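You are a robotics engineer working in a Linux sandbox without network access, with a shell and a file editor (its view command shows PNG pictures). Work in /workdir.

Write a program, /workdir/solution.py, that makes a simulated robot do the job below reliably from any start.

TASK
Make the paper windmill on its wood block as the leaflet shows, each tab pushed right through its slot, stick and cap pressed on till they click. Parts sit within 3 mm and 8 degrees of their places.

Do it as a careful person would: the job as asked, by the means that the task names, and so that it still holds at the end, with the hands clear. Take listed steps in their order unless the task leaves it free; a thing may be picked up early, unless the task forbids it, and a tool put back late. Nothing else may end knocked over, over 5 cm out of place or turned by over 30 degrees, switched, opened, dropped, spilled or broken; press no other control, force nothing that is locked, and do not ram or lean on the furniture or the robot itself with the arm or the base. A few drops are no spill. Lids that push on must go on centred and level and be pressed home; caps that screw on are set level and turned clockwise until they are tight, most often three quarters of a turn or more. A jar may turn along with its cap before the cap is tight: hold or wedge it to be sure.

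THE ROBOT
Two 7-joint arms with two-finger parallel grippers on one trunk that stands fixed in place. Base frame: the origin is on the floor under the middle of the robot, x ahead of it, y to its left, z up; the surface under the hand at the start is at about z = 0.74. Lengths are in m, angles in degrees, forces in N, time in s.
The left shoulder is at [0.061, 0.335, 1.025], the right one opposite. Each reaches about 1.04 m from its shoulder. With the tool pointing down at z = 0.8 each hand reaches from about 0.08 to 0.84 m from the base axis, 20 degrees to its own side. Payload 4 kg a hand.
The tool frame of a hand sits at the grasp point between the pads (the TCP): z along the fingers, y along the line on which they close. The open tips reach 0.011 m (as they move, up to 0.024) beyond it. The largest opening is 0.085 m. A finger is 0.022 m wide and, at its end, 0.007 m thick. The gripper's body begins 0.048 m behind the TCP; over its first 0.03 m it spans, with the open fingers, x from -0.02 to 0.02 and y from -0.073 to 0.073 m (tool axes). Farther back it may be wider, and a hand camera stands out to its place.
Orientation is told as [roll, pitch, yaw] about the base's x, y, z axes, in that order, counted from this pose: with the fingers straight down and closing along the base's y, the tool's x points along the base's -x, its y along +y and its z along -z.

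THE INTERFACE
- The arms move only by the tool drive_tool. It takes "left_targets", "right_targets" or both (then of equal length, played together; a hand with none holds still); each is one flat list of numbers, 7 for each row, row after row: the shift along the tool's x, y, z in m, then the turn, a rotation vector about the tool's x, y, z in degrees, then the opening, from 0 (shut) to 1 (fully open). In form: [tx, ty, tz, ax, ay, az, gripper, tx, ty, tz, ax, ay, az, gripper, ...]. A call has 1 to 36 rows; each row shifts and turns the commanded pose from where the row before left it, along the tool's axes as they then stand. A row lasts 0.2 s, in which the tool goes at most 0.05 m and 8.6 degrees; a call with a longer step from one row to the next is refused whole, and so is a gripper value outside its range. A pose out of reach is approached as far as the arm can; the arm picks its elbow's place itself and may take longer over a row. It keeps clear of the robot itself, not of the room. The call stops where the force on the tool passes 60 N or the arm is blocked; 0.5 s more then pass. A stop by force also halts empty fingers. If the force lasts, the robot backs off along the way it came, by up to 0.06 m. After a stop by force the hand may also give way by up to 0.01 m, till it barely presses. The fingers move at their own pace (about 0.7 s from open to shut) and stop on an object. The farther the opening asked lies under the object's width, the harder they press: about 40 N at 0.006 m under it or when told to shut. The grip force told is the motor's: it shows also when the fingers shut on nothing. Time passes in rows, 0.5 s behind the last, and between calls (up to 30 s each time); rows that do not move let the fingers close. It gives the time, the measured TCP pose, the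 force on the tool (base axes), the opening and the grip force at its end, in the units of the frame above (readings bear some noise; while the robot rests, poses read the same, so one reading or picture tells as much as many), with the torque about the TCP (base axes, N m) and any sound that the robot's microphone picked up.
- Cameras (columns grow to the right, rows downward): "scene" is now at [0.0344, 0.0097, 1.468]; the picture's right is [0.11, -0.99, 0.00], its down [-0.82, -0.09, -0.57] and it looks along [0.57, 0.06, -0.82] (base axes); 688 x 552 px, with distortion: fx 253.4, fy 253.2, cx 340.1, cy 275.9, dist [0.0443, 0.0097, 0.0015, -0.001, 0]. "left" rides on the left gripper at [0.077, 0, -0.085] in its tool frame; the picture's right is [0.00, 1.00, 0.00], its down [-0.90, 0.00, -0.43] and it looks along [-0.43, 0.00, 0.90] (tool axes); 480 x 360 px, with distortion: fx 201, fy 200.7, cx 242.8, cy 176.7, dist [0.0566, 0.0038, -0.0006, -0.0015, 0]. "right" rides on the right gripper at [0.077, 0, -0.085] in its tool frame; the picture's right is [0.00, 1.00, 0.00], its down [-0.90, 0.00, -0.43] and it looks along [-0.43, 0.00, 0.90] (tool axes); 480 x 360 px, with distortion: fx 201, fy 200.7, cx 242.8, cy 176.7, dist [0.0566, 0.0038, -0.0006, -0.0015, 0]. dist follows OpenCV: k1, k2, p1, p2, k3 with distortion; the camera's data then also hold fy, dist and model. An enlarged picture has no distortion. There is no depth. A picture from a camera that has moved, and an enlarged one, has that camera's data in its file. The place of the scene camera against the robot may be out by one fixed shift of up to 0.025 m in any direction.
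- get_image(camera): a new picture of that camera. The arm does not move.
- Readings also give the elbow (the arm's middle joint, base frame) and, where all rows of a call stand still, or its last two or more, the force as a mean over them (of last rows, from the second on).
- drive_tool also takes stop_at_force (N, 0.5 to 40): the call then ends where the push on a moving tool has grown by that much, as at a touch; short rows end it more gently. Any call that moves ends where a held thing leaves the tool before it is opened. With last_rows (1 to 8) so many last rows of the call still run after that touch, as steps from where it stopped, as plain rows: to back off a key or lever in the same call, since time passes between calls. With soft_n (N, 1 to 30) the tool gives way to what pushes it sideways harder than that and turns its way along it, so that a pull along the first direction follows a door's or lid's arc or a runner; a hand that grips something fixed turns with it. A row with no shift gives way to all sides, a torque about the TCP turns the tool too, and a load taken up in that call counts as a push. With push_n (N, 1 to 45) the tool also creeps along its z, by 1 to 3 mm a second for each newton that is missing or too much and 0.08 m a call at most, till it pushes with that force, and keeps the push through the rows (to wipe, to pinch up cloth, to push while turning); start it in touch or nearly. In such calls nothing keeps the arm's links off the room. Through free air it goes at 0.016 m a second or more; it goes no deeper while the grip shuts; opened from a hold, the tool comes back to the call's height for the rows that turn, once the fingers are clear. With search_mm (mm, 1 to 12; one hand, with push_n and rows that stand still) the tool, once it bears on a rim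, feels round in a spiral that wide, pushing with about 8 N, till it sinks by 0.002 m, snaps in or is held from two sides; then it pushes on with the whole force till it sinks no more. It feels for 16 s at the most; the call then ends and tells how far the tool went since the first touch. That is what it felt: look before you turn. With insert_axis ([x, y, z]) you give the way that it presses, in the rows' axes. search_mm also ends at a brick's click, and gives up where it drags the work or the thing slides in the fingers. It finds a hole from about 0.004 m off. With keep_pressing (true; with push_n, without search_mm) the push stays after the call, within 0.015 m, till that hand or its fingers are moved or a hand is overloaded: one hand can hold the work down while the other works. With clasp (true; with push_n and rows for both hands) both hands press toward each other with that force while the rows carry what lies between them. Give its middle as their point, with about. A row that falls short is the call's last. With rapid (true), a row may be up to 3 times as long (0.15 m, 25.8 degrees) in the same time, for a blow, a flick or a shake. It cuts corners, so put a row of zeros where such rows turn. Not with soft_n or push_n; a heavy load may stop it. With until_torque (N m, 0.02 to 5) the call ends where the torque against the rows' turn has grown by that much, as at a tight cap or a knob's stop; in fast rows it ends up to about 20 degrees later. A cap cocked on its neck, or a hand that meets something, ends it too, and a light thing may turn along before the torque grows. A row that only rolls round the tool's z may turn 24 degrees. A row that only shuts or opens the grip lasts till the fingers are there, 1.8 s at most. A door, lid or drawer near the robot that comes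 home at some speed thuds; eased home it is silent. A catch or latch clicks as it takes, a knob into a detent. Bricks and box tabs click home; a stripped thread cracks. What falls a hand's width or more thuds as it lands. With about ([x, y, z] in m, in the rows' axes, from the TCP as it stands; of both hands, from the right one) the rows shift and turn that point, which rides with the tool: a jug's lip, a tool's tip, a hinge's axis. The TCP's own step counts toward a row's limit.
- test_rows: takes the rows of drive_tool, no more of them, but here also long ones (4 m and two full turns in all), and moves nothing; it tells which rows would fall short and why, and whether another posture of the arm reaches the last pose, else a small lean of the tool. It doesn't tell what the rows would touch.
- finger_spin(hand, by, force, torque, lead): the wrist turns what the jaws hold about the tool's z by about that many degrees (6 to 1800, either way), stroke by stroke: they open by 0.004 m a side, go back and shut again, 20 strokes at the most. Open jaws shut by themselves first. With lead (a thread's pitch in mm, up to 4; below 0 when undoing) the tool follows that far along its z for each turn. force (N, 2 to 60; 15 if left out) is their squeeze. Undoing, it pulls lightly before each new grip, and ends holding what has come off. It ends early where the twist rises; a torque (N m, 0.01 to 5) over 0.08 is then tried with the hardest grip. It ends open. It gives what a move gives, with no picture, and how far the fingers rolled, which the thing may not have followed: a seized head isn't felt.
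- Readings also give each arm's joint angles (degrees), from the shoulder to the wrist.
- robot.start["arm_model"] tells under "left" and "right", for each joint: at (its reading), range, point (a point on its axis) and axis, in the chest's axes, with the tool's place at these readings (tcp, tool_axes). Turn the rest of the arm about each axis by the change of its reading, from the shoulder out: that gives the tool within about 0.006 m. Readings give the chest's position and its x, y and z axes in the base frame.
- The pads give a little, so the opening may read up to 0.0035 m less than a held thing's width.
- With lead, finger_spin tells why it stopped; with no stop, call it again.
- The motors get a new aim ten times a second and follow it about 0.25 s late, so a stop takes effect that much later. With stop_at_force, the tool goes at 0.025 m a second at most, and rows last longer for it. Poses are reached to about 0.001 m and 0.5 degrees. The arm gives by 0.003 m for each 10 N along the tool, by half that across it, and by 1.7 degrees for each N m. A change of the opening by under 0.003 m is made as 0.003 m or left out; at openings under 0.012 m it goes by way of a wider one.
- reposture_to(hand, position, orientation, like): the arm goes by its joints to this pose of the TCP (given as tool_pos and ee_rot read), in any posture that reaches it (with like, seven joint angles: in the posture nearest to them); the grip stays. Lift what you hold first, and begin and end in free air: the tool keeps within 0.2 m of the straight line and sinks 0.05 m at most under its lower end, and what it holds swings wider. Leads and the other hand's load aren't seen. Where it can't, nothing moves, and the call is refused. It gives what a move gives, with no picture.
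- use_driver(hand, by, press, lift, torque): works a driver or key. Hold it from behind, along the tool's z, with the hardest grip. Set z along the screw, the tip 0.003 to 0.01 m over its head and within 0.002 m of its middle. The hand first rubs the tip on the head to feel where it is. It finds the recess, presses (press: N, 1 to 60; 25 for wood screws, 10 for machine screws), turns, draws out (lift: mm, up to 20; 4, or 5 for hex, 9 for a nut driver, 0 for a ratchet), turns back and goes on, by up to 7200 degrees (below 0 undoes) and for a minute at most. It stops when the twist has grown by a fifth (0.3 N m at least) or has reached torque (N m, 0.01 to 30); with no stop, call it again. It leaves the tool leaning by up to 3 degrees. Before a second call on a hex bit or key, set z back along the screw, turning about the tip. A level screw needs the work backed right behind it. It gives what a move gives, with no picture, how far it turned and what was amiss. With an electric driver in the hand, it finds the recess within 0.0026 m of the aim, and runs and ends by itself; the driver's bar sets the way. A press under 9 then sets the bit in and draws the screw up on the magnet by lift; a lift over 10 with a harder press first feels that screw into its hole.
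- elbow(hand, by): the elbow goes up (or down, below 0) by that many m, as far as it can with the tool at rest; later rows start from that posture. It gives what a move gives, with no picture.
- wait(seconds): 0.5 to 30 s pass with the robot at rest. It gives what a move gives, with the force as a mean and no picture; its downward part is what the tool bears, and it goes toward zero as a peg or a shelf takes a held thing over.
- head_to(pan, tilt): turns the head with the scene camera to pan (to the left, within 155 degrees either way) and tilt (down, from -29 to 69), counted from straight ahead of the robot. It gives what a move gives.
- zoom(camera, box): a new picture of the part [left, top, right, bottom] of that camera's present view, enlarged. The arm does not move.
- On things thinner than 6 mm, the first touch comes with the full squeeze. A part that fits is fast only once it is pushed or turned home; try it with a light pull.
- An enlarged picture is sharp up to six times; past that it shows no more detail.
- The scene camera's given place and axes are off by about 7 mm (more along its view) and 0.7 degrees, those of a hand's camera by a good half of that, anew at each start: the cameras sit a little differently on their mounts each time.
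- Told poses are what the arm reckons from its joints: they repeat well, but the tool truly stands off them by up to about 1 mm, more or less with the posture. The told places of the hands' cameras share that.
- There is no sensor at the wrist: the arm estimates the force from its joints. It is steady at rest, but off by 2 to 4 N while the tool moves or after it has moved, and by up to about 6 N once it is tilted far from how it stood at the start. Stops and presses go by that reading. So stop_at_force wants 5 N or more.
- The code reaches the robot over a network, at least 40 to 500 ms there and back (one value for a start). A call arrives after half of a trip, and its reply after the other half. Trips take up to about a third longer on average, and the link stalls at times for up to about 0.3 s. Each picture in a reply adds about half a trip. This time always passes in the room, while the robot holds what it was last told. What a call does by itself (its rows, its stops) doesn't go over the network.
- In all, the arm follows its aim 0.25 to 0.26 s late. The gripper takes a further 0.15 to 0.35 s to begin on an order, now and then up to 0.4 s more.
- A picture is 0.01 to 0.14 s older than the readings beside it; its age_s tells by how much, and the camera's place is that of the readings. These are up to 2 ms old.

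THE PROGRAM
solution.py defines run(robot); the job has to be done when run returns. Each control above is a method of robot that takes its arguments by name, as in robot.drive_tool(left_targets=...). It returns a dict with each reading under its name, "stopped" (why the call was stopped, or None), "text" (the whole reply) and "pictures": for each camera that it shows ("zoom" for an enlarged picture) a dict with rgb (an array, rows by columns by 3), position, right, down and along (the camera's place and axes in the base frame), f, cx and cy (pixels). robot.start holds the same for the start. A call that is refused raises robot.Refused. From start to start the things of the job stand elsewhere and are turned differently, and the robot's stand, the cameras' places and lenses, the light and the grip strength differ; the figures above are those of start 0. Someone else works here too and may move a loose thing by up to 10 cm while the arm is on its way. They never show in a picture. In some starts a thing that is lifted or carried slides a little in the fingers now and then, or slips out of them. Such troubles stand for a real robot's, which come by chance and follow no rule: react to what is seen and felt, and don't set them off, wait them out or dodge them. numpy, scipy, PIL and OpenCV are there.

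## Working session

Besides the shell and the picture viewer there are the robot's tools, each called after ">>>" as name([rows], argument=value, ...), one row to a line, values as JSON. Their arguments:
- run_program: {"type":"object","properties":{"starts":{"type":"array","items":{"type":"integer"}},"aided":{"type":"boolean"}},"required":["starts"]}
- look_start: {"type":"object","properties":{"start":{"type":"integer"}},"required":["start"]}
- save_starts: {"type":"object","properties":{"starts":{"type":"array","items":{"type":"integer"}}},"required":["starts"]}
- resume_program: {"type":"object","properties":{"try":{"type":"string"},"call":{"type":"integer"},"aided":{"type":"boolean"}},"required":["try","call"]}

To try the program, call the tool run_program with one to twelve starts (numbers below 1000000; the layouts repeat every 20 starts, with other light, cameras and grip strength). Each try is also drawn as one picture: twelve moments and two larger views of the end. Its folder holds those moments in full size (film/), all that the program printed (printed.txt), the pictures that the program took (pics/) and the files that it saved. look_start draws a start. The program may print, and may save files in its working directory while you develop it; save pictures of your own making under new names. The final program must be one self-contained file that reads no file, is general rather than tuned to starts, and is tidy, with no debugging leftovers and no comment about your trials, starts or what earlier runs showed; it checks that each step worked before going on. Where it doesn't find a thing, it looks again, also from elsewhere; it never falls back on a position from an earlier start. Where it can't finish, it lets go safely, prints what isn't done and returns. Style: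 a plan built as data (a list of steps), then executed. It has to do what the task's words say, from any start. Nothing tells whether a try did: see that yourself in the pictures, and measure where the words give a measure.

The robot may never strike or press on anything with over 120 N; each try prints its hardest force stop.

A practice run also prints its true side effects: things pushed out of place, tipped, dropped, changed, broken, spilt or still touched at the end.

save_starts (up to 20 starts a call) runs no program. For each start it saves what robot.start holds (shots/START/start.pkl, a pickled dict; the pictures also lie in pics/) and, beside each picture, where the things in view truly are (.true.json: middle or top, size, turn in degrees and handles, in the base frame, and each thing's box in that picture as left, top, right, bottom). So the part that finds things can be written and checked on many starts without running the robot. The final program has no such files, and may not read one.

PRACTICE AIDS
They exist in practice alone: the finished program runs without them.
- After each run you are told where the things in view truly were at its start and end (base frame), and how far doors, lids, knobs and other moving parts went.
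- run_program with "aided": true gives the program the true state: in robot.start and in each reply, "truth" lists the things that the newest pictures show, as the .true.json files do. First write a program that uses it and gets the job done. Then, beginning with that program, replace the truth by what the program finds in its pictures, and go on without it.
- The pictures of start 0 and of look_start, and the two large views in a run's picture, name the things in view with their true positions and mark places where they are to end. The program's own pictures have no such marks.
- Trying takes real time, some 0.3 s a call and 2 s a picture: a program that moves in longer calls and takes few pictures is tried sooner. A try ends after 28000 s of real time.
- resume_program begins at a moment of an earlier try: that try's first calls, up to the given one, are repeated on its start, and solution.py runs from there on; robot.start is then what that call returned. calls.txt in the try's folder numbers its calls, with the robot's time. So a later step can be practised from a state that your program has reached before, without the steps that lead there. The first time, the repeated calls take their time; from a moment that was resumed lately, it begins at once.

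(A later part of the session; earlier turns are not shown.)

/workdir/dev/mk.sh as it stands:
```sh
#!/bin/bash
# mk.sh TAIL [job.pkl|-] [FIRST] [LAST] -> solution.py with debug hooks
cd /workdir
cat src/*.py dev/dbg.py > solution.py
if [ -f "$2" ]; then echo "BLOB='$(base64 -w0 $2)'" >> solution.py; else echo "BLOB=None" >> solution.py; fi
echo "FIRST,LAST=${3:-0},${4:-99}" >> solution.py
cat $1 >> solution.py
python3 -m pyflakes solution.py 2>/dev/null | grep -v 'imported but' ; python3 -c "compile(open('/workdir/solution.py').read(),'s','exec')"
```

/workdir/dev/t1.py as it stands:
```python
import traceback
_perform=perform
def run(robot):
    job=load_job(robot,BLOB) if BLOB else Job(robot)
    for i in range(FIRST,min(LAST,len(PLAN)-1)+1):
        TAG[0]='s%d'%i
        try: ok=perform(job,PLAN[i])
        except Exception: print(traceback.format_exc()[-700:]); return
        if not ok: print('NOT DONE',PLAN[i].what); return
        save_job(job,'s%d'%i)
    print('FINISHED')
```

```bash
cd /workdir; cat dev/x4.py; cat runs/035_start29/notes.txt; cat runs/035_start29/log.txt | cut -c1-170
```

```text
def run(robot):
    job=load_job(robot,BLOB); job.handle_height=handle_pose(job,0).tip[2]-1.1; TAG[0]='x'
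    def show():
        d={t['name']:t for t in robot.get_image(camera='right')['truth']}; _print([(n,d[n]['centre'],d[n]['tilt'],d[n]['yaw']) for n in ('bamboo handle','pinned stick') if n in d])
    hold_handle(job); show(); let_handle_go(job); show()
    for along,across in ((7,2.5),(3,-3),(0,2.5)):
        h=job.right
        h.go(handle_pose(job,20,30)); h.settle(handle_pose(job,-3,30)); h.grip(4)
        h.go(handle_pose(job,3,4),handle_pose(job,3,4,along,across),handle_pose(job,0,4,along,across),step=1.5); h.release(30); h.rise(30); show()
        hold_handle(job); show(); let_handle_go(job); show()
#60 handle [0.38 0.7  4.02] 5.12 [-1.6 -1.2  9. ]
#69 handle [-0.63 -0.02  3.98] 5.08 [-1.9 -0.9  8.4]
#78 handle [ 0.13  0.02 -1.  ] 0.1 [-1.6 -0.5  8.5]
#87 handle [-0.58  0.28  4.18] 5.28 [-0.5  0.1  7.9]
#96 handle [ 0.18 -0.04  4.11] 5.21 [-1.1 -0.6  8.1]
#105 handle [ 0.1  -0.62  3.98] 5.08 [-1.1 -0.1  6.3]
59 x 98.8 r 8 [ 475.7 -441.2  827.1] [-0.1, 20.1, -90.1] w 0.0 F [0.9, -1.0, 0.0] J [-27  38   1 100 -23  54 134] E [ 291 -454 1354] 
60 x 101.0 r 8 [ 476.3 -441.3  822. ] [-0.1, 20.1, -90.0] w 0.0 F [-1.6, -1.2, 9.0] J [-27  39   1 100 -23  53 134] E [ 294 -456 1351] 
61 x 102.8 r 6 [ 475.8 -441.2  853.3] [-0.1, 20.1, -90.1] w 0.0 F [0.5, -0.8, -0.6] J [-27  36   1  99 -22  57 132] E [ 277 -447 1366] 
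62 x 104.5 r 3 [ 476.1 -441.3  837.2] [0.4, 20.0, -89.9] w 0.03 F [0.6, -0.7, 0.7] J [-28  37   1 100 -23  54 133] E [ 284 -453 1359] 
63 x 105.5 r 2 [ 476.  -441.5  814.1] [-0.2, 20.1, -90.6] w 0.03 F [0.7, -1.4, -0.6] J [-28  40   0 101 -23  51 134] E [ 296 -460 1348] 
64 x 106.9 r 1 [ 475.7 -442.6  814.1] [-0.2, 20.1, -90.6] w 0.0101 F [0.3, -1.5, -0.5] J [-28  40   0 101 -23  52 134] E [ 296 -461 1348] 
65 x 113.0 r 28 [ 476.  -442.   815.3] [0.2, 19.4, -89.8] w 0.0101 F [0.2, -5.9, 3.2] J [-28  40   0 101 -22  51 134] E [ 295 -459 1349] 
66 x 114.6 r 1 [ 475.9 -442.1  815.4] [0.2, 19.4, -89.8] w 0.03 F [0.4, -1.9, -0.2] J [-28  40   0 101 -22  51 134] E [ 294 -459 1350] 
67 x 115.8 r 3 [ 476.3 -439.2  843.2] [0.0, 19.9, -89.9] w 0.03 F [0.6, 0.0, -1.5] J [-28  37   0 100 -22  55 132] E [ 281 -451 1362] 
68 x 117.6 r 6 [ 474.9 -441.9  826. ] [0.1, 19.9, -89.9] w 0.0 F [0.5, -0.6, -0.2] J [-28  38   0 100 -22  53 133] E [ 289 -457 1354] 
69 x 119.8 r 8 [ 475.2 -441.9  822. ] [0.2, 19.8, -89.8] w 0.0 F [-1.9, -0.9, 8.4] J [-28  39   0 101 -22  52 133] E [ 291 -459 1352] 
70 x 121.6 r 6 [ 474.9 -441.9  853.4] [0.1, 19.8, -89.9] w 0.0 F [0.8, -0.5, -1.5] J [-28  36   0  99 -21  56 131] E [ 274 -450 1367] 
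71 x 123.4 r 3 [ 476.1 -441.6  837.5] [-0.1, 20.1, -90.3] w 0.03 F [0.7, 0.0, -0.9] J [-28  38  -1 100 -22  54 132] E [ 283 -456 1358] 
72 x 124.3 r 2 [ 475.7 -441.6  813.8] [-0.2, 20.2, -90.3] w 0.03 F [1.1, -1.6, -2.0] J [-29  40  -1 101 -22  51 133] E [ 295 -465 1347] 
73 x 125.7 r 1 [ 475.6 -441.5  813.7] [-0.2, 20.2, -90.3] w 0.0101 F [0.9, -1.6, -2.0] J [-29  40  -1 101 -22  51 133] E [ 295 -465 1347] 
74 x 131.7 r 27 [ 475.7 -441.1  812. ] [0.1, 19.5, -90.1] w 0.0101 F [-0.1, -3.9, -1.6] J [-28  40  -2 101 -22  50 133] E [ 294 -463 1348] 
75 x 132.8 r 1 [ 476.1 -439.1  813. ] [0.2, 20.0, -90.1] w 0.03 F [0.8, -1.4, -1.4] J [-29  40  -2 101 -22  50 133] E [ 294 -464 1348] 
76 x 134.0 r 3 [ 476.  -439.3  843.2] [0.2, 19.9, -90.1] w 0.03 F [-0.1, -1.6, -0.1] J [-28  37   0 100 -22  55 132] E [ 280 -452 1362] 
77 x 135.8 r 6 [ 475.7 -441.7  826. ] [-0.2, 20.0, -89.8] w 0.0 F [0.4, -0.9, -0.7] J [-28  39   0 100 -22  53 133] E [ 290 -458 1353] 
78 x 138.1 r 8 [ 476.1 -441.9  817. ] [-0.1, 19.9, -89.7] w 0.0 F [-1.6, -0.5, 8.5] J [-28  40  -1 100 -22  52 133] E [ 294 -462 1349] 
79 x 139.9 r 6 [ 476.  -442.   848.7] [-0.2, 19.9, -89.8] w 0.0 F [1.0, -0.6, -1.3] J [-28  36  -1  99 -21  56 131] E [ 278 -452 1364] 
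80 x 141.3 r 1 [ 475.4 -441.1  837.3] [0.0, 20.4, -90.2] w 0.03 F [1.0, -1.2, -0.5] J [-29  38  -1 100 -22  54 132] E [ 282 -458 1358] 
81 x 142.2 r 2 [ 475.9 -442.1  813.5] [-0.1, 19.9, -90.3] w 0.03 F [1.1, -0.3, -0.7] J [-29  40  -1 101 -22  51 133] E [ 294 -464 1347] 
82 x 143.6 r 1 [ 475.8 -442.2  814.5] [0.2, 19.8, -90.1] w 0.0101 F [0.1, -0.8, -1.2] J [-29  40  -2 101 -22  51 133] E [ 293 -464 1349] 
83 x 146.6 r 12 [ 477.2 -446.9  819.9] [-0.2, 20.2, -90.0] w 0.0101 F [-3.6, 3.5, 4.3] J [-29  40  -2  99 -21  53 133] E [ 292 -467 1348] 
84 x 148.1 r 1 [ 477.1 -447.2  820. ] [-0.3, 20.3, -90.1] w 0.03 F [0.7, -0.5, -1.0] J [-29  40  -2  99 -21  53 133] E [ 292 -467 1348] 
85 x 149.3 r 3 [ 479.2 -449.3  848.5] [-0.1, 20.2, -90.1] w 0.03 F [1.1, -0.7, -0.4] J [-29  37  -1  98 -20  57 131] E [ 279 -459 1360] 
86 x 151.2 r 6 [ 475.2 -441.5  826.1] [-0.1, 19.8, -90.1] w 0.0 F [1.5, -0.5, -1.6] J [-29  39  -2 100 -21  52 132] E [ 287 -461 1354] 
87 x 153.4 r 8 [ 475.3 -441.6  822.2] [0.0, 19.8, -90.0] w 0.0 F [-0.5, 0.1, 7.9] J [-29  39  -2 101 -21  52 132] E [ 289 -462 1352] 
88 x 155.1 r 6 [ 475.6 -441.2  853.1] [-0.1, 19.8, -90.1] w 0.0 F [0.5, -0.9, -0.2] J [-29  36  -2  99 -20  56 130] E [ 273 -453 1366] 
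89 x 156.7 r 3 [ 475.2 -441.5  837. ] [-0.1, 20.2, -90.0] w 0.03 F [-0.2, -0.5, -0.7] J [-29  38  -2 100 -20  54 131] E [ 281 -460 1358] 
90 x 157.7 r 2 [ 475.9 -442.   814.3] [0.3, 19.8, -90.3] w 0.03 F [0.1, -1.7, -0.1] J [-30  40  -3 101 -21  50 132] E [ 291 -467 1348] 
91 x 158.8 r 1 [ 476.1 -442.2  815.3] [0.3, 19.8, -90.3] w 0.0101 F [0.3, -1.8, 0.2] J [-30  40  -3 101 -21  50 132] E [ 291 -467 1349] 
92 x 165.0 r 28 [ 476.5 -437.4  814.8] [-0.1, 20.1, -89.7] w 0.0101 F [-1.0, 0.5, 6.5] J [-29  40  -3 101 -20  51 132] E [ 293 -467 1348] 
93 x 166.6 r 1 [ 476.3 -437.3  814.9] [-0.2, 20.1, -89.7] w 0.03 F [-0.3, -1.4, 0.0] J [-29  40  -3 101 -20  51 132] E [ 292 -467 1348] 
94 x 167.7 r 3 [ 476.5 -439.2  842.2] [-0.1, 20.1, -89.7] w 0.03 F [0.5, -1.0, -0.9] J [-29  37  -3  99 -20  55 130] E [ 278 -459 1360] 
95 x 169.6 r 6 [ 475.6 -441.5  825.9] [0.0, 20.1, -90.2] w 0.0 F [1.4, -0.9, -0.9] J [-30  39  -3 100 -20  52 131] E [ 286 -465 1353] 
96 x 171.7 r 8 [ 476.  -442.   822.1] [0.1, 20.0, -90.1] w 0.0 F [-1.1, -0.6, 8.1] J [-30  39  -3 100 -20  52 132] E [ 287 -467 1351] 
97 x 173.5 r 6 [ 475.6 -441.7  854. ] [0.0, 20.0, -90.2] w 0.0 F [0.5, -0.8, -0.9] J [-30  36  -3  99 -19  56 130] E [ 271 -457 1366] 
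98 x 175.2 r 3 [ 475.5 -441.7  836.6] [0.0, 20.0, -90.1] w 0.03 F [0.1, -1.1, -0.5] J [-30  38  -3 100 -20  54 130] E [ 279 -463 1358] 
99 x 176.2 r 2 [ 476.2 -442.1  814.6] [0.0, 20.0, -90.1] w 0.03 F [1.1, -1.8, -1.0] J [-30  40  -4 101 -20  51 131] E [ 290 -471 1347] 
100 x 177.4 r 1 [ 476.1 -442.   814.5] [0.0, 20.1, -90.1] w 0.0101 F [0.9, -1.7, -1.1] J [-30  40  -4 101 -20  51 131] E [ 290 -471 1347] 
101 x 183.3 r 27 [ 476.4 -441.3  814.4] [0.1, 19.4, -90.2] w 0.0101 F [-1.4, -4.4, 2.5] J [-30  40  -4 101 -20  50 131] E [ 290 -469 1349] 
102 x 185.1 r 1 [ 476.3 -441.4  814.4] [0.1, 19.3, -90.1] w 0.03 F [0.8, -1.8, -1.4] J [-30  40  -4 101 -20  50 131] E [ 290 -469 1349] 
103 x 186.3 r 3 [ 475.9 -439.2  842.1] [0.2, 19.8, -90.1] w 0.03 F [-0.2, -0.9, -1.6] J [-30  37  -4 100 -19  54 129] E [ 275 -461 1362] 
104 x 188.1 r 6 [ 476.  -442.3  827.3] [-0.2, 19.9, -90.2] w 0.0 F [0.4, -0.1, -0.9] J [-30  39  -4 100 -19  52 130] E [ 284 -467 1354] 
105 x 190.3 r 8 [ 476.  -442.5  822. ] [-0.1, 19.8, -90.2] w 0.0 F [-1.1, -0.1, 6.3] J [-30  39  -4 100 -19  52 130] E [ 286 -469 1351] 
106 x 192.0 r 6 [ 476.1 -442.3  853.6] [-0.1, 19.8, -90.2] w 0.0 F [0.6, -0.4, -1.5] J [-30  36  -4  99 -18  56 128] E [ 270 -460 1366] 
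107 x 193.8 r 3 [ 476.  -441.8  837.4] [-0.1, 20.3, -90.2] w 0.03 F [1.1, -0.4, -0.2] J [-31  38  -5  99 -19  54 130] E [ 278 -467 1357] 
108 x 194.8 r 2 [ 475.4 -441.8  814.3] [-0.2, 19.8, -90.2] w 0.03 F [1.4, -0.6, -0.5] J [-31  40  -5 101 -19  50 130] E [ 289 -473 1347] 
109 x 196.1 r 1 [ 475.4 -441.9  814.4] [-0.2, 19.8, -90.2] w 0.0101 F [1.3, -0.6, -0.5] J [-31  40  -5 101 -19  50 130] E [ 289 -473 1348] 
110 x 202.1 r 27 [ 476.4 -441.6  814.4] [0.5, 19.5, -90.0] w 0.0101 F [-0.4, -4.8, 3.0] J [-31  40  -5 101 -19  49 130] E [ 287 -473 1349] 
111 x 203.7 r 1 [ 476.3 -441.7  814.6] [0.5, 19.4, -90.0] w 0.03 F [1.4, -1.0, -0.8] J [-31  40  -5 101 -19  49 130] E [ 287 -473 1349] 
112 x 204.9 r 3 [ 476.3 -438.9  842.6] [0.6, 19.9, -89.9] w 0.03 F [1.2, -0.7, -0.8] J [-31  37  -6 100 -18  53 129] E [ 272 -465 1362] 
```

```bash
cd /workdir; dev/mk.sh dev/t1.py - 0 99; rm -rf /tmp/src_036; cp -r src /tmp/src_036
```

```text
(no output)
```

>>> run_program(starts=[32,33,34,35,36,37,38,39,40,41,42,43], aided=true)

```text
start 32: the program ran to its end; ended at 801 s after 392 calls; force stops 0; side effects: none; picture: runs/036_start32/film.png
truly, at the start (base frame, m): hub bead middle [0.308, 0.256, 0.757], turned -107.0 degrees; hub bead middle [0.345, 0.234, 0.757], turned 33.0 degrees; windmill card middle [0.425, 0.015, 0.776], turned -45.0 degrees; pinned stick middle [0.427, 0.18, 0.781], turned 0.0 degrees; pin cap middle [0.511, 0.307, 0.76], turned -40.0 degrees; windmill card fourth tip middle [0.371, -0.071, 0.776], turned to -0.0 degrees (shut 149.0, open 0.0); windmill card fourth vane middle [0.411, -0.057, 0.776], turned to -0.0 degrees (shut 80.0, open 0.0); windmill card third vane middle [0.353, 0.029, 0.776], turned to -0.0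 degrees (shut 80.0, open 0.0); windmill card third tip middle [0.339, 0.069, 0.776], turned to -0.0 degrees (shut 149.0, open 0.0); windmill card first vane middle [0.497, 0.001, 0.776], turned to -0.0 degrees (shut 80.0, open 0.0); windmill card first tip middle [0.511, -0.039, 0.776], turned to -0.0 degrees (shut 149.0, open 0.0); windmill card second vane middle [0.439, 0.087, 0.776], turned to -0.0 degrees (shut 80.0, open 0.0); paper windmill board middle [0.425, -0.105, 0.765], turned -90.0 degrees; windmill card second tip middle [0.479, 0.101, 0.776], turned to -0.0 degrees (shut 149.0, open 0.0); bamboo handle middle [0.425, -0.398, 0.791], turned -90.0 degrees
truly, at the end (base frame, m): hub bead middle [0.426, -0.225, 0.813], turned 77.0 degrees; windmill card middle [0.425, -0.225, 0.806], turned -45.0 degrees; pinned stick middle [0.426, -0.287, 0.809], turned -90.0 degrees; pin cap middle [0.425, -0.225, 0.83], turned 165.0 degrees; windmill card second vane middle [0.429, -0.163, 0.822], turned to 83.6 degrees (shut 80.0, open 0.0); windmill card second tip middle [0.434, -0.183, 0.826], turned to 146.5 degrees (shut 149.0, open 0.0); windmill card third tip middle [0.384, -0.215, 0.827], turned to 146.4 degrees (shut 149.0, open 0.0); windmill card third vane middle [0.364, -0.221, 0.823], turned to 83.9 degrees (shut 80.0, open 0.0); windmill card first tip middle [0.466, -0.234, 0.827], turned to 146.6 degrees (shut 149.0, open 0.0); paper windmill board middle [0.425, -0.105, 0.765], turned -90.0 degrees; windmill card fourth tip middle [0.416, -0.266, 0.827], turned to 146.4 degrees (shut 149.0, open 0.0); windmill card first vane middle [0.486, -0.229, 0.822], turned to 83.6 degrees (shut 80.0, open 0.0); windmill card fourth vane middle [0.421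, -0.286, 0.823], turned to 84.0 degrees (shut 80.0, open 0.0); bamboo handle middle [0.425, -0.398, 0.791], turned -90.0 degrees; paper windmill leaflet middle [0.791, -0.148, 0.873], turned -71.0 degrees
truly, parts that move: windmill card fourth tip turns from 149 (shut) to 0 (open) degrees: -0 at the start, -0.6 to 154.6 on the way, 146.4 at the end; windmill card fourth vane turns from 80 (shut) to 0 (open) degrees: -0 at the start, -0.2 to 89 on the way, 84 at the end; windmill card third vane turns from 80 (shut) to 0 (open) degrees: -0 at the start, -0.1 to 90.6 on the way, 83.9 at the end; windmill card third tip turns from 149 (shut) to 0 (open) degrees: -0 at the start, -0 to 152.1 on the way, 146.4 at the end; windmill card first vane turns from 80 (shut) to 0 (open) degrees: -0 at the start, -0 to 95.4 on the way, 83.6 at the end; windmill card first tip turns from 149 (shut) to 0 (open) degrees: -0 at the start, -0 to 152.2 on the way, 146.6 at the end; windmill card second vane turns from 80 (shut) to 0 (open) degrees: -0 at the start, -0 to 90.6 on the way, 83.6 at the end; windmill card second tip turns from 149 (shut) to 0 (open) degrees: -0 at the start, -0 to 154.2 on the way, 146.5 at the end
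FINISHED

start 33: the program ran to its end; ended at 737 s after 367 calls; force stops 0; side effects: none; picture: runs/036_start33/film.png
truly, at the start (base frame, m): hub bead middle [0.454, 0.387, 0.757], turned 140.0 degrees; hub bead middle [0.719, 0.405, 0.757], turned -89.0 degrees; windmill card middle [0.575, 0.115, 0.776], turned -45.0 degrees; pinned stick middle [0.577, 0.28, 0.781], turned 0.0 degrees; pin cap middle [0.686, 0.336, 0.76], turned -21.0 degrees; windmill card fourth tip middle [0.521, 0.029, 0.776], turned to -0.0 degrees (shut 149.0, open 0.0); windmill card fourth vane middle [0.561, 0.043, 0.776], turned to -0.0 degrees (shut 80.0, open 0.0); windmill card third vane middle [0.503, 0.129, 0.776], turned to -0.0 degrees (shut 80.0, open 0.0); windmill card third tip middle [0.489, 0.169, 0.776], turned to -0.0 degrees (shut 149.0, open 0.0); paper windmill board middle [0.575, -0.005, 0.765], turned -90.0 degrees; windmill card first tip middle [0.661, 0.061, 0.776], turned to -0.0 degrees (shut 149.0, open 0.0)
truly, at the end (base frame, m): hub bead middle [0.576, -0.125, 0.813], turned -69.0 degrees; windmill card middle [0.576, -0.124, 0.806], turned -47.0 degrees; pinned stick middle [0.576, -0.187, 0.809], turned -90.0 degrees; pin cap middle [0.576, -0.125, 0.829], turned -86.0 degrees; windmill card second vane middle [0.583, -0.062, 0.823], turned to 78.9 degrees (shut 80.0, open 0.0); windmill card second tip middle [0.588, -0.082, 0.827], turned to 148.7 degrees (shut 149.0, open 0.0); windmill card third tip middle [0.533, -0.112, 0.826], turned to 149.9 degrees (shut 149.0, open 0.0); windmill card third vane middle [0.514, -0.118, 0.822], turned to 78.4 degrees (shut 80.0, open 0.0); windmill card first tip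 middle [0.619, -0.137, 0.827], turned to 149.0 degrees (shut 149.0, open 0.0); paper windmill board middle [0.575, -0.005, 0.765], turned -90.0 degrees; windmill card fourth tip middle [0.564, -0.167, 0.827], turned to 149.5 degrees (shut 149.0, open 0.0); windmill card first vane middle [0.638, -0.131, 0.823], turned to 78.6 degrees (shut 80.0, open 0.0); windmill card fourth vane middle [0.57, -0.186, 0.822], turned to 79.1 degrees (shut 80.0, open 0.0); bamboo handle middle [0.575, -0.298, 0.791], turned -90.0 degrees; paper windmill leaflet middle [0.915, -0.087, 0.873], turned -77.0 degrees
truly, parts that move: windmill card fourth tip turns from 149 (shut) to 0 (open) degrees: -0 at the start, -0.4 to 154.9 on the way, 149.5 at the end; windmill card fourth vane turns from 80 (shut) to 0 (open) degrees: -0 at the start, -0 to 90.3 on the way, 79.1 at the end; windmill card third vane turns from 80 (shut) to 0 (open) degrees: -0 at the start, -0.2 to 90.9 on the way, 78.4 at the end; windmill card third tip turns from 149 (shut) to 0 (open) degrees: -0 at the start, -0 to 154.8 on the way, 149.9 at the end; windmill card first tip turns from 149 (shut) to 0 (open) degrees: -0 at the start, -0 to 155.3 on the way, 149 at the end; windmill card second vane turns from 80 (shut) to 0 (open) degrees: -0 at the start, -0.1 to 89.9 on the way, 78.9 at the end; windmill card second tip turns from 149 (shut) to 0 (open) degrees: -0 at the start, -0 to 151.5 on the way, 148.7 at the end; windmill card first vane turns from 80 (shut) to 0 (open) degrees: -0 at the start, -0 to 90.2 on the way, 78.6 at the end
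FINISHED

start 34: the program ran to its end; ended at 758 s after 384 calls; force stops 0; side effects: none; picture: runs/036_start34/film.png
truly, at the start (base frame, m): hub bead middle [0.448, 0.195, 0.757], turned 137.0 degrees; hub bead middle [0.383, 0.334, 0.757], turned 121.0 degrees; windmill card middle [0.425, 0.065, 0.776], turned -45.0 degrees; pinned stick middle [0.427, 0.23, 0.781], turned 0.0 degrees; pin cap middle [0.584, 0.35, 0.76], turned -152.0 degrees; windmill card fourth tip middle [0.371, -0.021, 0.776], turned to -0.0 degrees (shut 149.0, open 0.0); windmill card fourth vane middle [0.411, -0.007, 0.776], turned to -0.0 degrees (shut 80.0, open 0.0); windmill card third vane middle [0.353, 0.079, 0.776], turned to -0.0 degrees (shut 80.0, open 0.0); windmill card third tip middle [0.339, 0.119, 0.776], turned to -0.0 degrees (shut 149.0, open 0.0); windmill card first vane middle [0.497, 0.051, 0.776], turned to -0.0 degrees (shut 80.0, open 0.0); windmill card first tip middle [0.511, 0.011, 0.776], turned to -0.0 degrees (shut 149.0, open 0.0); paper windmill board middle [0.425, -0.055, 0.765], turned -90.0 degrees; windmill card second vane middle [0.439, 0.137, 0.776], turned to -0.0 degrees (shut 80.0, open 0.0); windmill card second tip middle [0.479, 0.151, 0.776], turned to -0.0 degrees (shut 149.0, open 0.0); bamboo handle middle [0.425, -0.348, 0.791], turned -90.0 degrees
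truly, at the end (base frame, m): hub bead middle [0.425, -0.175, 0.813], turned -13.0 degrees; windmill card middle [0.426, -0.174, 0.806], turned -46.0 degrees; pinned stick middle [0.425, -0.237, 0.809], turned -90.0 degrees; pin cap middle [0.425, -0.175, 0.83], turned 83.0 degrees; windmill card second vane middle [0.431, -0.112, 0.823], turned to 78.9 degrees (shut 80.0, open 0.0); windmill card second tip middle [0.437, -0.132, 0.827], turned to 148.9 degrees (shut 149.0, open 0.0); windmill card third tip middle [0.383, -0.163, 0.827], turned to 149.2 degrees (shut 149.0, open 0.0); windmill card third vane middle [0.364, -0.169, 0.822], turned to 79.3 degrees (shut 80.0, open 0.0); windmill card first tip middle [0.468, -0.186, 0.827], turned to 149.1 degrees (shut 149.0, open 0.0); paper windmill board middle [0.425, -0.055, 0.765], turned -90.0 degrees; windmill card fourth tip middle [0.414, -0.217, 0.826], turned to 149.8 degrees (shut 149.0, open 0.0); windmill card first vane middle [0.488, -0.18, 0.823], turned to 78.6 degrees (shut 80.0, open 0.0); windmill card fourth vane middle [0.42, -0.237, 0.822], turned to 78.8 degrees (shut 80.0, open 0.0); bamboo handle middle [0.425, -0.348, 0.791], turned -90.0 degrees; paper windmill leaflet middle [0.762, -0.121, 0.873], turned -103.0 degrees
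truly, parts that move: windmill card fourth tip turns from 149 (shut) to 0 (open) degrees: -0 at the start, -0.6 to 153.5 on the way, 149.8 at the end; windmill card fourth vane turns from 80 (shut) to 0 (open) degrees: -0 at the start, -0 to 90.5 on the way, 78.8 at the end; windmill card third vane turns from 80 (shut) to 0 (open) degrees: -0 at the start, -0.1 to 90.9 on the way, 79.3 at the end; windmill card third tip turns from 149 (shut) to 0 (open) degrees: -0 at the start, -0 to 152.7 on the way, 149.2 at the end; windmill card first vane turns from 80 (shut) to 0 (open) degrees: -0 at the start, -0 to 92.9 on the way, 78.6 at the end; windmill card first tip turns from 149 (shut) to 0 (open) degrees: -0 at the start, -0 to 153.8 on the way, 149.1 at the end; windmill card second vane turns from 80 (shut) to 0 (open) degrees: -0 at the start, -0 to 92.2 on the way, 78.9 at the end; windmill card second tip turns from 149 (shut) to 0 (open) degrees: -0 at the start, -0 to 153.9 on the way, 148.9 at the end
Trying to fold vane 2 and push its tab through its slot: the tab did not click into its slot.
FINISHED

start 35: the program ran to its end; ended at 838 s after 380 calls; force stops 0; side effects: none; picture: runs/036_start35/film.png
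truly, at the start (base frame, m): hub bead middle [0.504, 0.248, 0.757], turned -136.0 degrees; hub bead middle [0.321, 0.152, 0.757], turned -20.0 degrees; windmill card middle [0.425, 0.015, 0.776], turned -45.0 degrees; pinned stick middle [0.427, 0.18, 0.781], turned 0.0 degrees; pin cap middle [0.527, 0.299, 0.76], turned 151.0 degrees; windmill card first tip middle [0.511, -0.039, 0.776], turned to -0.0 degrees (shut 149.0, open 0.0); windmill card fourth vane middle [0.411, -0.057, 0.776], turned to -0.0 degrees (shut 80.0, open 0.0); paper windmill leaflet middle [0.74, -0.165, 0.873], turned -85.0 degrees; windmill card first vane middle [0.497, 0.001, 0.776], turned to -0.0 degrees (shut 80.0, open 0.0); paper windmill board middle [0.425, -0.105, 0.765], turned -90.0 degrees; windmill card fourth tip middle [0.371, -0.071, 0.776], turned to -0.0 degrees (shut 149.0, open 0.0); windmill card second tip middle [0.479, 0.102, 0.776], turned to -0.0 degrees (shut 149.0, open 0.0); windmill card second vane middle [0.439, 0.087, 0.776], turned to -0.0 degrees (shut 80.0, open 0.0); windmill card third vane middle [0.353, 0.029, 0.776], turned to -0.0 degrees (shut 80.0, open 0.0); bamboo handle middle [0.425, -0.398, 0.791], turned -90.0 degrees; windmill card third tip middle [0.339, 0.069, 0.776], turned to -0.0 degrees (shut 149.0, open 0.0)
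truly, at the end (base frame, m): hub bead middle [0.425, -0.225, 0.813], turned 72.0 degrees; windmill card middle [0.424, -0.224, 0.806], turned -46.0 degrees; pinned stick middle [0.425, -0.287, 0.809], turned -90.0 degrees; pin cap middle [0.425, -0.225, 0.829], turned 13.0 degrees; windmill card second vane middle [0.429, -0.163, 0.822], turned to 83.5 degrees (shut 80.0, open 0.0); windmill card second tip middle [0.434, -0.183, 0.826], turned to 146.6 degrees (shut 149.0, open 0.0); windmill card third tip middle [0.383, -0.214, 0.827], turned to 146.9 degrees (shut 149.0, open 0.0); windmill card third vane middle [0.363, -0.22, 0.823], turned to 82.7 degrees (shut 80.0, open 0.0); windmill card first tip middle [0.465, -0.234, 0.827], turned to 146.6 degrees (shut 149.0, open 0.0); paper windmill board middle [0.425, -0.105, 0.765], turned -90.0 degrees; windmill card fourth tip middle [0.415, -0.265, 0.827], turned to 146.6 degrees (shut 149.0, open 0.0); windmill card first vane middle [0.485, -0.229, 0.822], turned to 83.4 degrees (shut 80.0, open 0.0); windmill card fourth vane middle [0.42, -0.286, 0.823], turned to 83.5 degrees (shut 80.0, open 0.0); bamboo handle middle [0.425, -0.398, 0.791], turned -90.0 degrees; paper windmill leaflet middle [0.74, -0.165, 0.873], turned -85.0 degrees
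truly, parts that move: windmill card first tip turns from 149 (shut) to 0 (open) degrees: -0 at the start, -0 to 154.8 on the way, 146.6 at the end; windmill card fourth vane turns from 80 (shut) to 0 (open) degrees: -0 at the start, -0.4 to 93.4 on the way, 83.5 at the end; windmill card first vane turns from 80 (shut) to 0 (open) degrees: -0 at the start, -0 to 90.2 on the way, 83.4 at the end; windmill card fourth tip turns from 149 (shut) to 0 (open) degrees: -0 at the start, -0.8 to 153.6 on the way, 146.6 at the end; windmill card second tip turns from 149 (shut) to 0 (open) degrees: -0 at the start, -0 to 154.4 on the way, 146.6 at the end; windmill card second vane turns from 80 (shut) to 0 (open) degrees: -0 at the start, -0 to 91.6 on the way, 83.5 at the end; windmill card third vane turns from 80 (shut) to 0 (open) degrees: -0 at the start, -0.1 to 93.8 on the way, 82.7 at the end; windmill card third tip turns from 149 (shut) to 0 (open) degrees: -0 at the start, -0 to 155.4 on the way, 146.9 at the end
FINISHED

start 36: the program ran to its end; ended at 735 s after 373 calls; force stops 0; side effects: none; picture: runs/036_start36/film.png
truly, at the start (base frame, m): hub bead middle [0.632, 0.124, 0.757], turned -21.0 degrees; hub bead middle [0.39, 0.177, 0.757], turned 87.0 degrees; windmill card middle [0.525, -0.035, 0.776], turned -45.0 degrees; pinned stick middle [0.527, 0.13, 0.781], turned 0.0 degrees; pin cap middle [0.659, 0.19, 0.76], turned 156.0 degrees; windmill card fourth tip middle [0.471, -0.121, 0.776], turned to -0.0 degrees (shut 149.0, open 0.0); windmill card third tip middle [0.439, 0.019, 0.776], turned to -0.0 degrees (shut 149.0, open 0.0); windmill card fourth vane middle [0.511, -0.107, 0.776], turned to -0.0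 degrees (shut 80.0, open 0.0); windmill card second vane middle [0.539, 0.037, 0.776], turned to -0.0 degrees (shut 80.0, open 0.0); windmill card third vane middle [0.453, -0.021, 0.776], turned to -0.0 degrees (shut 80.0, open 0.0); windmill card second tip middle [0.579, 0.052, 0.776], turned to -0.0 degrees (shut 149.0, open 0.0); paper windmill board middle [0.525, -0.155, 0.765], turned -90.0 degrees; windmill card first tip middle [0.611, -0.089, 0.776], turned to -0.0 degrees (shut 149.0, open 0.0); windmill card first vane middle [0.597, -0.049, 0.776], turned to -0.0 degrees (shut 80.0, open 0.0); bamboo handle middle [0.525, -0.448, 0.791], turned -90.0 degrees
truly, at the end (base frame, m): hub bead middle [0.525, -0.274, 0.813], turned -58.0 degrees; windmill card middle [0.525, -0.275, 0.806], turned -48.0 degrees; pinned stick middle [0.525, -0.337, 0.809], turned -90.0 degrees; pin cap middle [0.525, -0.275, 0.83], turned 92.0 degrees; windmill card second vane middle [0.533, -0.213, 0.822], turned to 81.1 degrees (shut 80.0, open 0.0); windmill card second tip middle [0.537, -0.233, 0.826], turned to 147.5 degrees (shut 149.0, open 0.0); windmill card third tip middle [0.485, -0.263, 0.827], turned to 146.4 degrees (shut 149.0, open 0.0); windmill card third vane middle [0.464, -0.268, 0.823], turned to 83.9 degrees (shut 80.0, open 0.0); paper windmill board middle [0.525, -0.155, 0.765], turned -90.0 degrees; windmill card first tip middle [0.568, -0.287, 0.827], turned to 149.0 degrees (shut 149.0, open 0.0); windmill card fourth tip middle [0.514, -0.315, 0.827], turned to 146.4 degrees (shut 149.0, open 0.0); windmill card first vane middle [0.587, -0.282, 0.822], turned to 78.7 degrees (shut 80.0, open 0.0); windmill card fourth vane middle [0.519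, -0.335, 0.823], turned to 84.1 degrees (shut 80.0, open 0.0); bamboo handle middle [0.525, -0.448, 0.791], turned -90.0 degrees; paper windmill leaflet middle [0.862, -0.224, 0.873], turned -75.0 degrees
truly, parts that move: windmill card fourth tip turns from 149 (shut) to 0 (open) degrees: -0 at the start, -0.8 to 153.1 on the way, 146.4 at the end; windmill card third tip turns from 149 (shut) to 0 (open) degrees: -0 at the start, -0 to 151.3 on the way, 146.4 at the end; windmill card fourth vane turns from 80 (shut) to 0 (open) degrees: -0 at the start, -0.3 to 87.6 on the way, 84.1 at the end; windmill card second vane turns from 80 (shut) to 0 (open) degrees: -0 at the start, -0 to 97.9 on the way, 81.1 at the end; windmill card third vane turns from 80 (shut) to 0 (open) degrees: -0 at the start, -0.2 to 87.8 on the way, 83.9 at the end; windmill card second tip turns from 149 (shut) to 0 (open) degrees: -0 at the start, -0 to 153.6 on the way, 147.5 at the end; windmill card first tip turns from 149 (shut) to 0 (open) degrees: -0 at the start, -0 to 153.9 on the way, 149 at the end; windmill card first vane turns from 80 (shut) to 0 (open) degrees: -0 at the start, -0 to 93.6 on the way, 78.7 at the end
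   call 190 stopped in row 3 (right hand): the held thing left the tool; the commanded pose is now the
FINISHED

start 37: the program ran to its end; ended at 856 s after 374 calls; force stops 0; side effects: none; picture: runs/036_start37/film.png
truly, at the start (base frame, m): hub bead middle [0.444, 0.319, 0.757], turned 93.0 degrees; hub bead middle [0.389, 0.257, 0.757], turned -50.0 degrees; windmill card middle [0.525, 0.115, 0.776], turned -45.0 degrees; pinned stick middle [0.527, 0.28, 0.781], turned 0.0 degrees; pin cap middle [0.632, 0.329, 0.76], turned -116.0 degrees; windmill card fourth tip middle [0.471, 0.029, 0.776], turned to -0.0 degrees (shut 149.0, open 0.0); windmill card fourth vane middle [0.511, 0.043, 0.776], turned to -0.0 degrees (shut 80.0, open 0.0); paper windmill board middle [0.525, -0.005, 0.765], turned -90.0 degrees; windmill card third vane middle [0.453, 0.129, 0.776], turned to -0.0 degrees (shut 80.0, open 0.0); windmill card first tip middle [0.611, 0.061, 0.776], turned to -0.0 degrees (shut 149.0, open 0.0); bamboo handle middle [0.525, -0.298, 0.791], turned -90.0 degrees; windmill card first vane middle [0.597, 0.101, 0.776], turned to -0.0 degrees (shut 80.0, open 0.0); windmill card third tip middle [0.439, 0.169, 0.776], turned to -0.0 degrees (shut 149.0, open 0.0); windmill card second vane middle [0.539, 0.187, 0.776], turned to -0.0 degrees (shut 80.0, open 0.0); windmill card second tip middle [0.579, 0.202, 0.776], turned to -0.0 degrees (shut 149.0, open 0.0)
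truly, at the end (base frame, m): hub bead middle [0.525, -0.124, 0.813], turned -103.0 degrees; windmill card middle [0.524, -0.125, 0.806], turned -47.0 degrees; pinned stick middle [0.525, -0.187, 0.809], turned -90.0 degrees; pin cap middle [0.525, -0.125, 0.829], turned 180.0 degrees; windmill card second vane middle [0.532, -0.062, 0.822], turned to 78.9 degrees (shut 80.0, open 0.0); windmill card second tip middle [0.537, -0.082, 0.826], turned to 148.4 degrees (shut 149.0, open 0.0); windmill card third tip middle [0.482, -0.112, 0.827], turned to 149.6 degrees (shut 149.0, open 0.0); windmill card third vane middle [0.463, -0.117, 0.823], turned to 78.6 degrees (shut 80.0, open 0.0); windmill card first tip middle [0.567, -0.137, 0.827], turned to 149.1 degrees (shut 149.0, open 0.0); paper windmill board middle [0.525, -0.005, 0.765], turned -90.0 degrees; windmill card fourth tip middle [0.513, -0.166, 0.827], turned to 147.1 degrees (shut 149.0, open 0.0); windmill card first vane middle [0.587, -0.132, 0.822], turned to 78.1 degrees (shut 80.0, open 0.0); windmill card fourth vane middle [0.518, -0.186, 0.823], turned to 82.0 degrees (shut 80.0, open 0.0); bamboo handle middle [0.525, -0.298, 0.791], turned -90.0 degrees; paper windmill leaflet middle [0.907, -0.08, 0.873], turned -73.0 degrees
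truly, parts that move: windmill card fourth tip turns from 149 (shut) to 0 (open) degrees: -0 at the start, -0.6 to 152.5 on the way, 147.1 at the end; windmill card fourth vane turns from 80 (shut) to 0 (open) degrees: -0 at the start, -0.6 to 93.3 on the way, 82 at the end; windmill card third vane turns from 80 (shut) to 0 (open) degrees: -0 at the start, -0.1 to 97.7 on the way, 78.6 at the end; windmill card first tip turns from 149 (shut) to 0 (open) degrees: -0 at the start, -0 to 153.4 on the way, 149.1 at the end; windmill card first vane turns from 80 (shut) to 0 (open) degrees: -0 at the start, -0.1 to 94.2 on the way, 78.1 at the end; windmill card third tip turns from 149 (shut) to 0 (open) degrees: -0 at the start, -0 to 152.9 on the way, 149.6 at the end; windmill card second vane turns from 80 (shut) to 0 (open) degrees: -0 at the start, -0.1 to 92.9 on the way, 78.9 at the end; windmill card second tip turns from 149 (shut) to 0 (open) degrees: -0 at the start, -0 to 152.8 on the way, 148.4 at the end
FINISHED

start 38: the program ran to its end; ended at 896 s after 385 calls; force stops 1, the hardest at 60 N; side effects: none; picture: runs/036_start38/film.png
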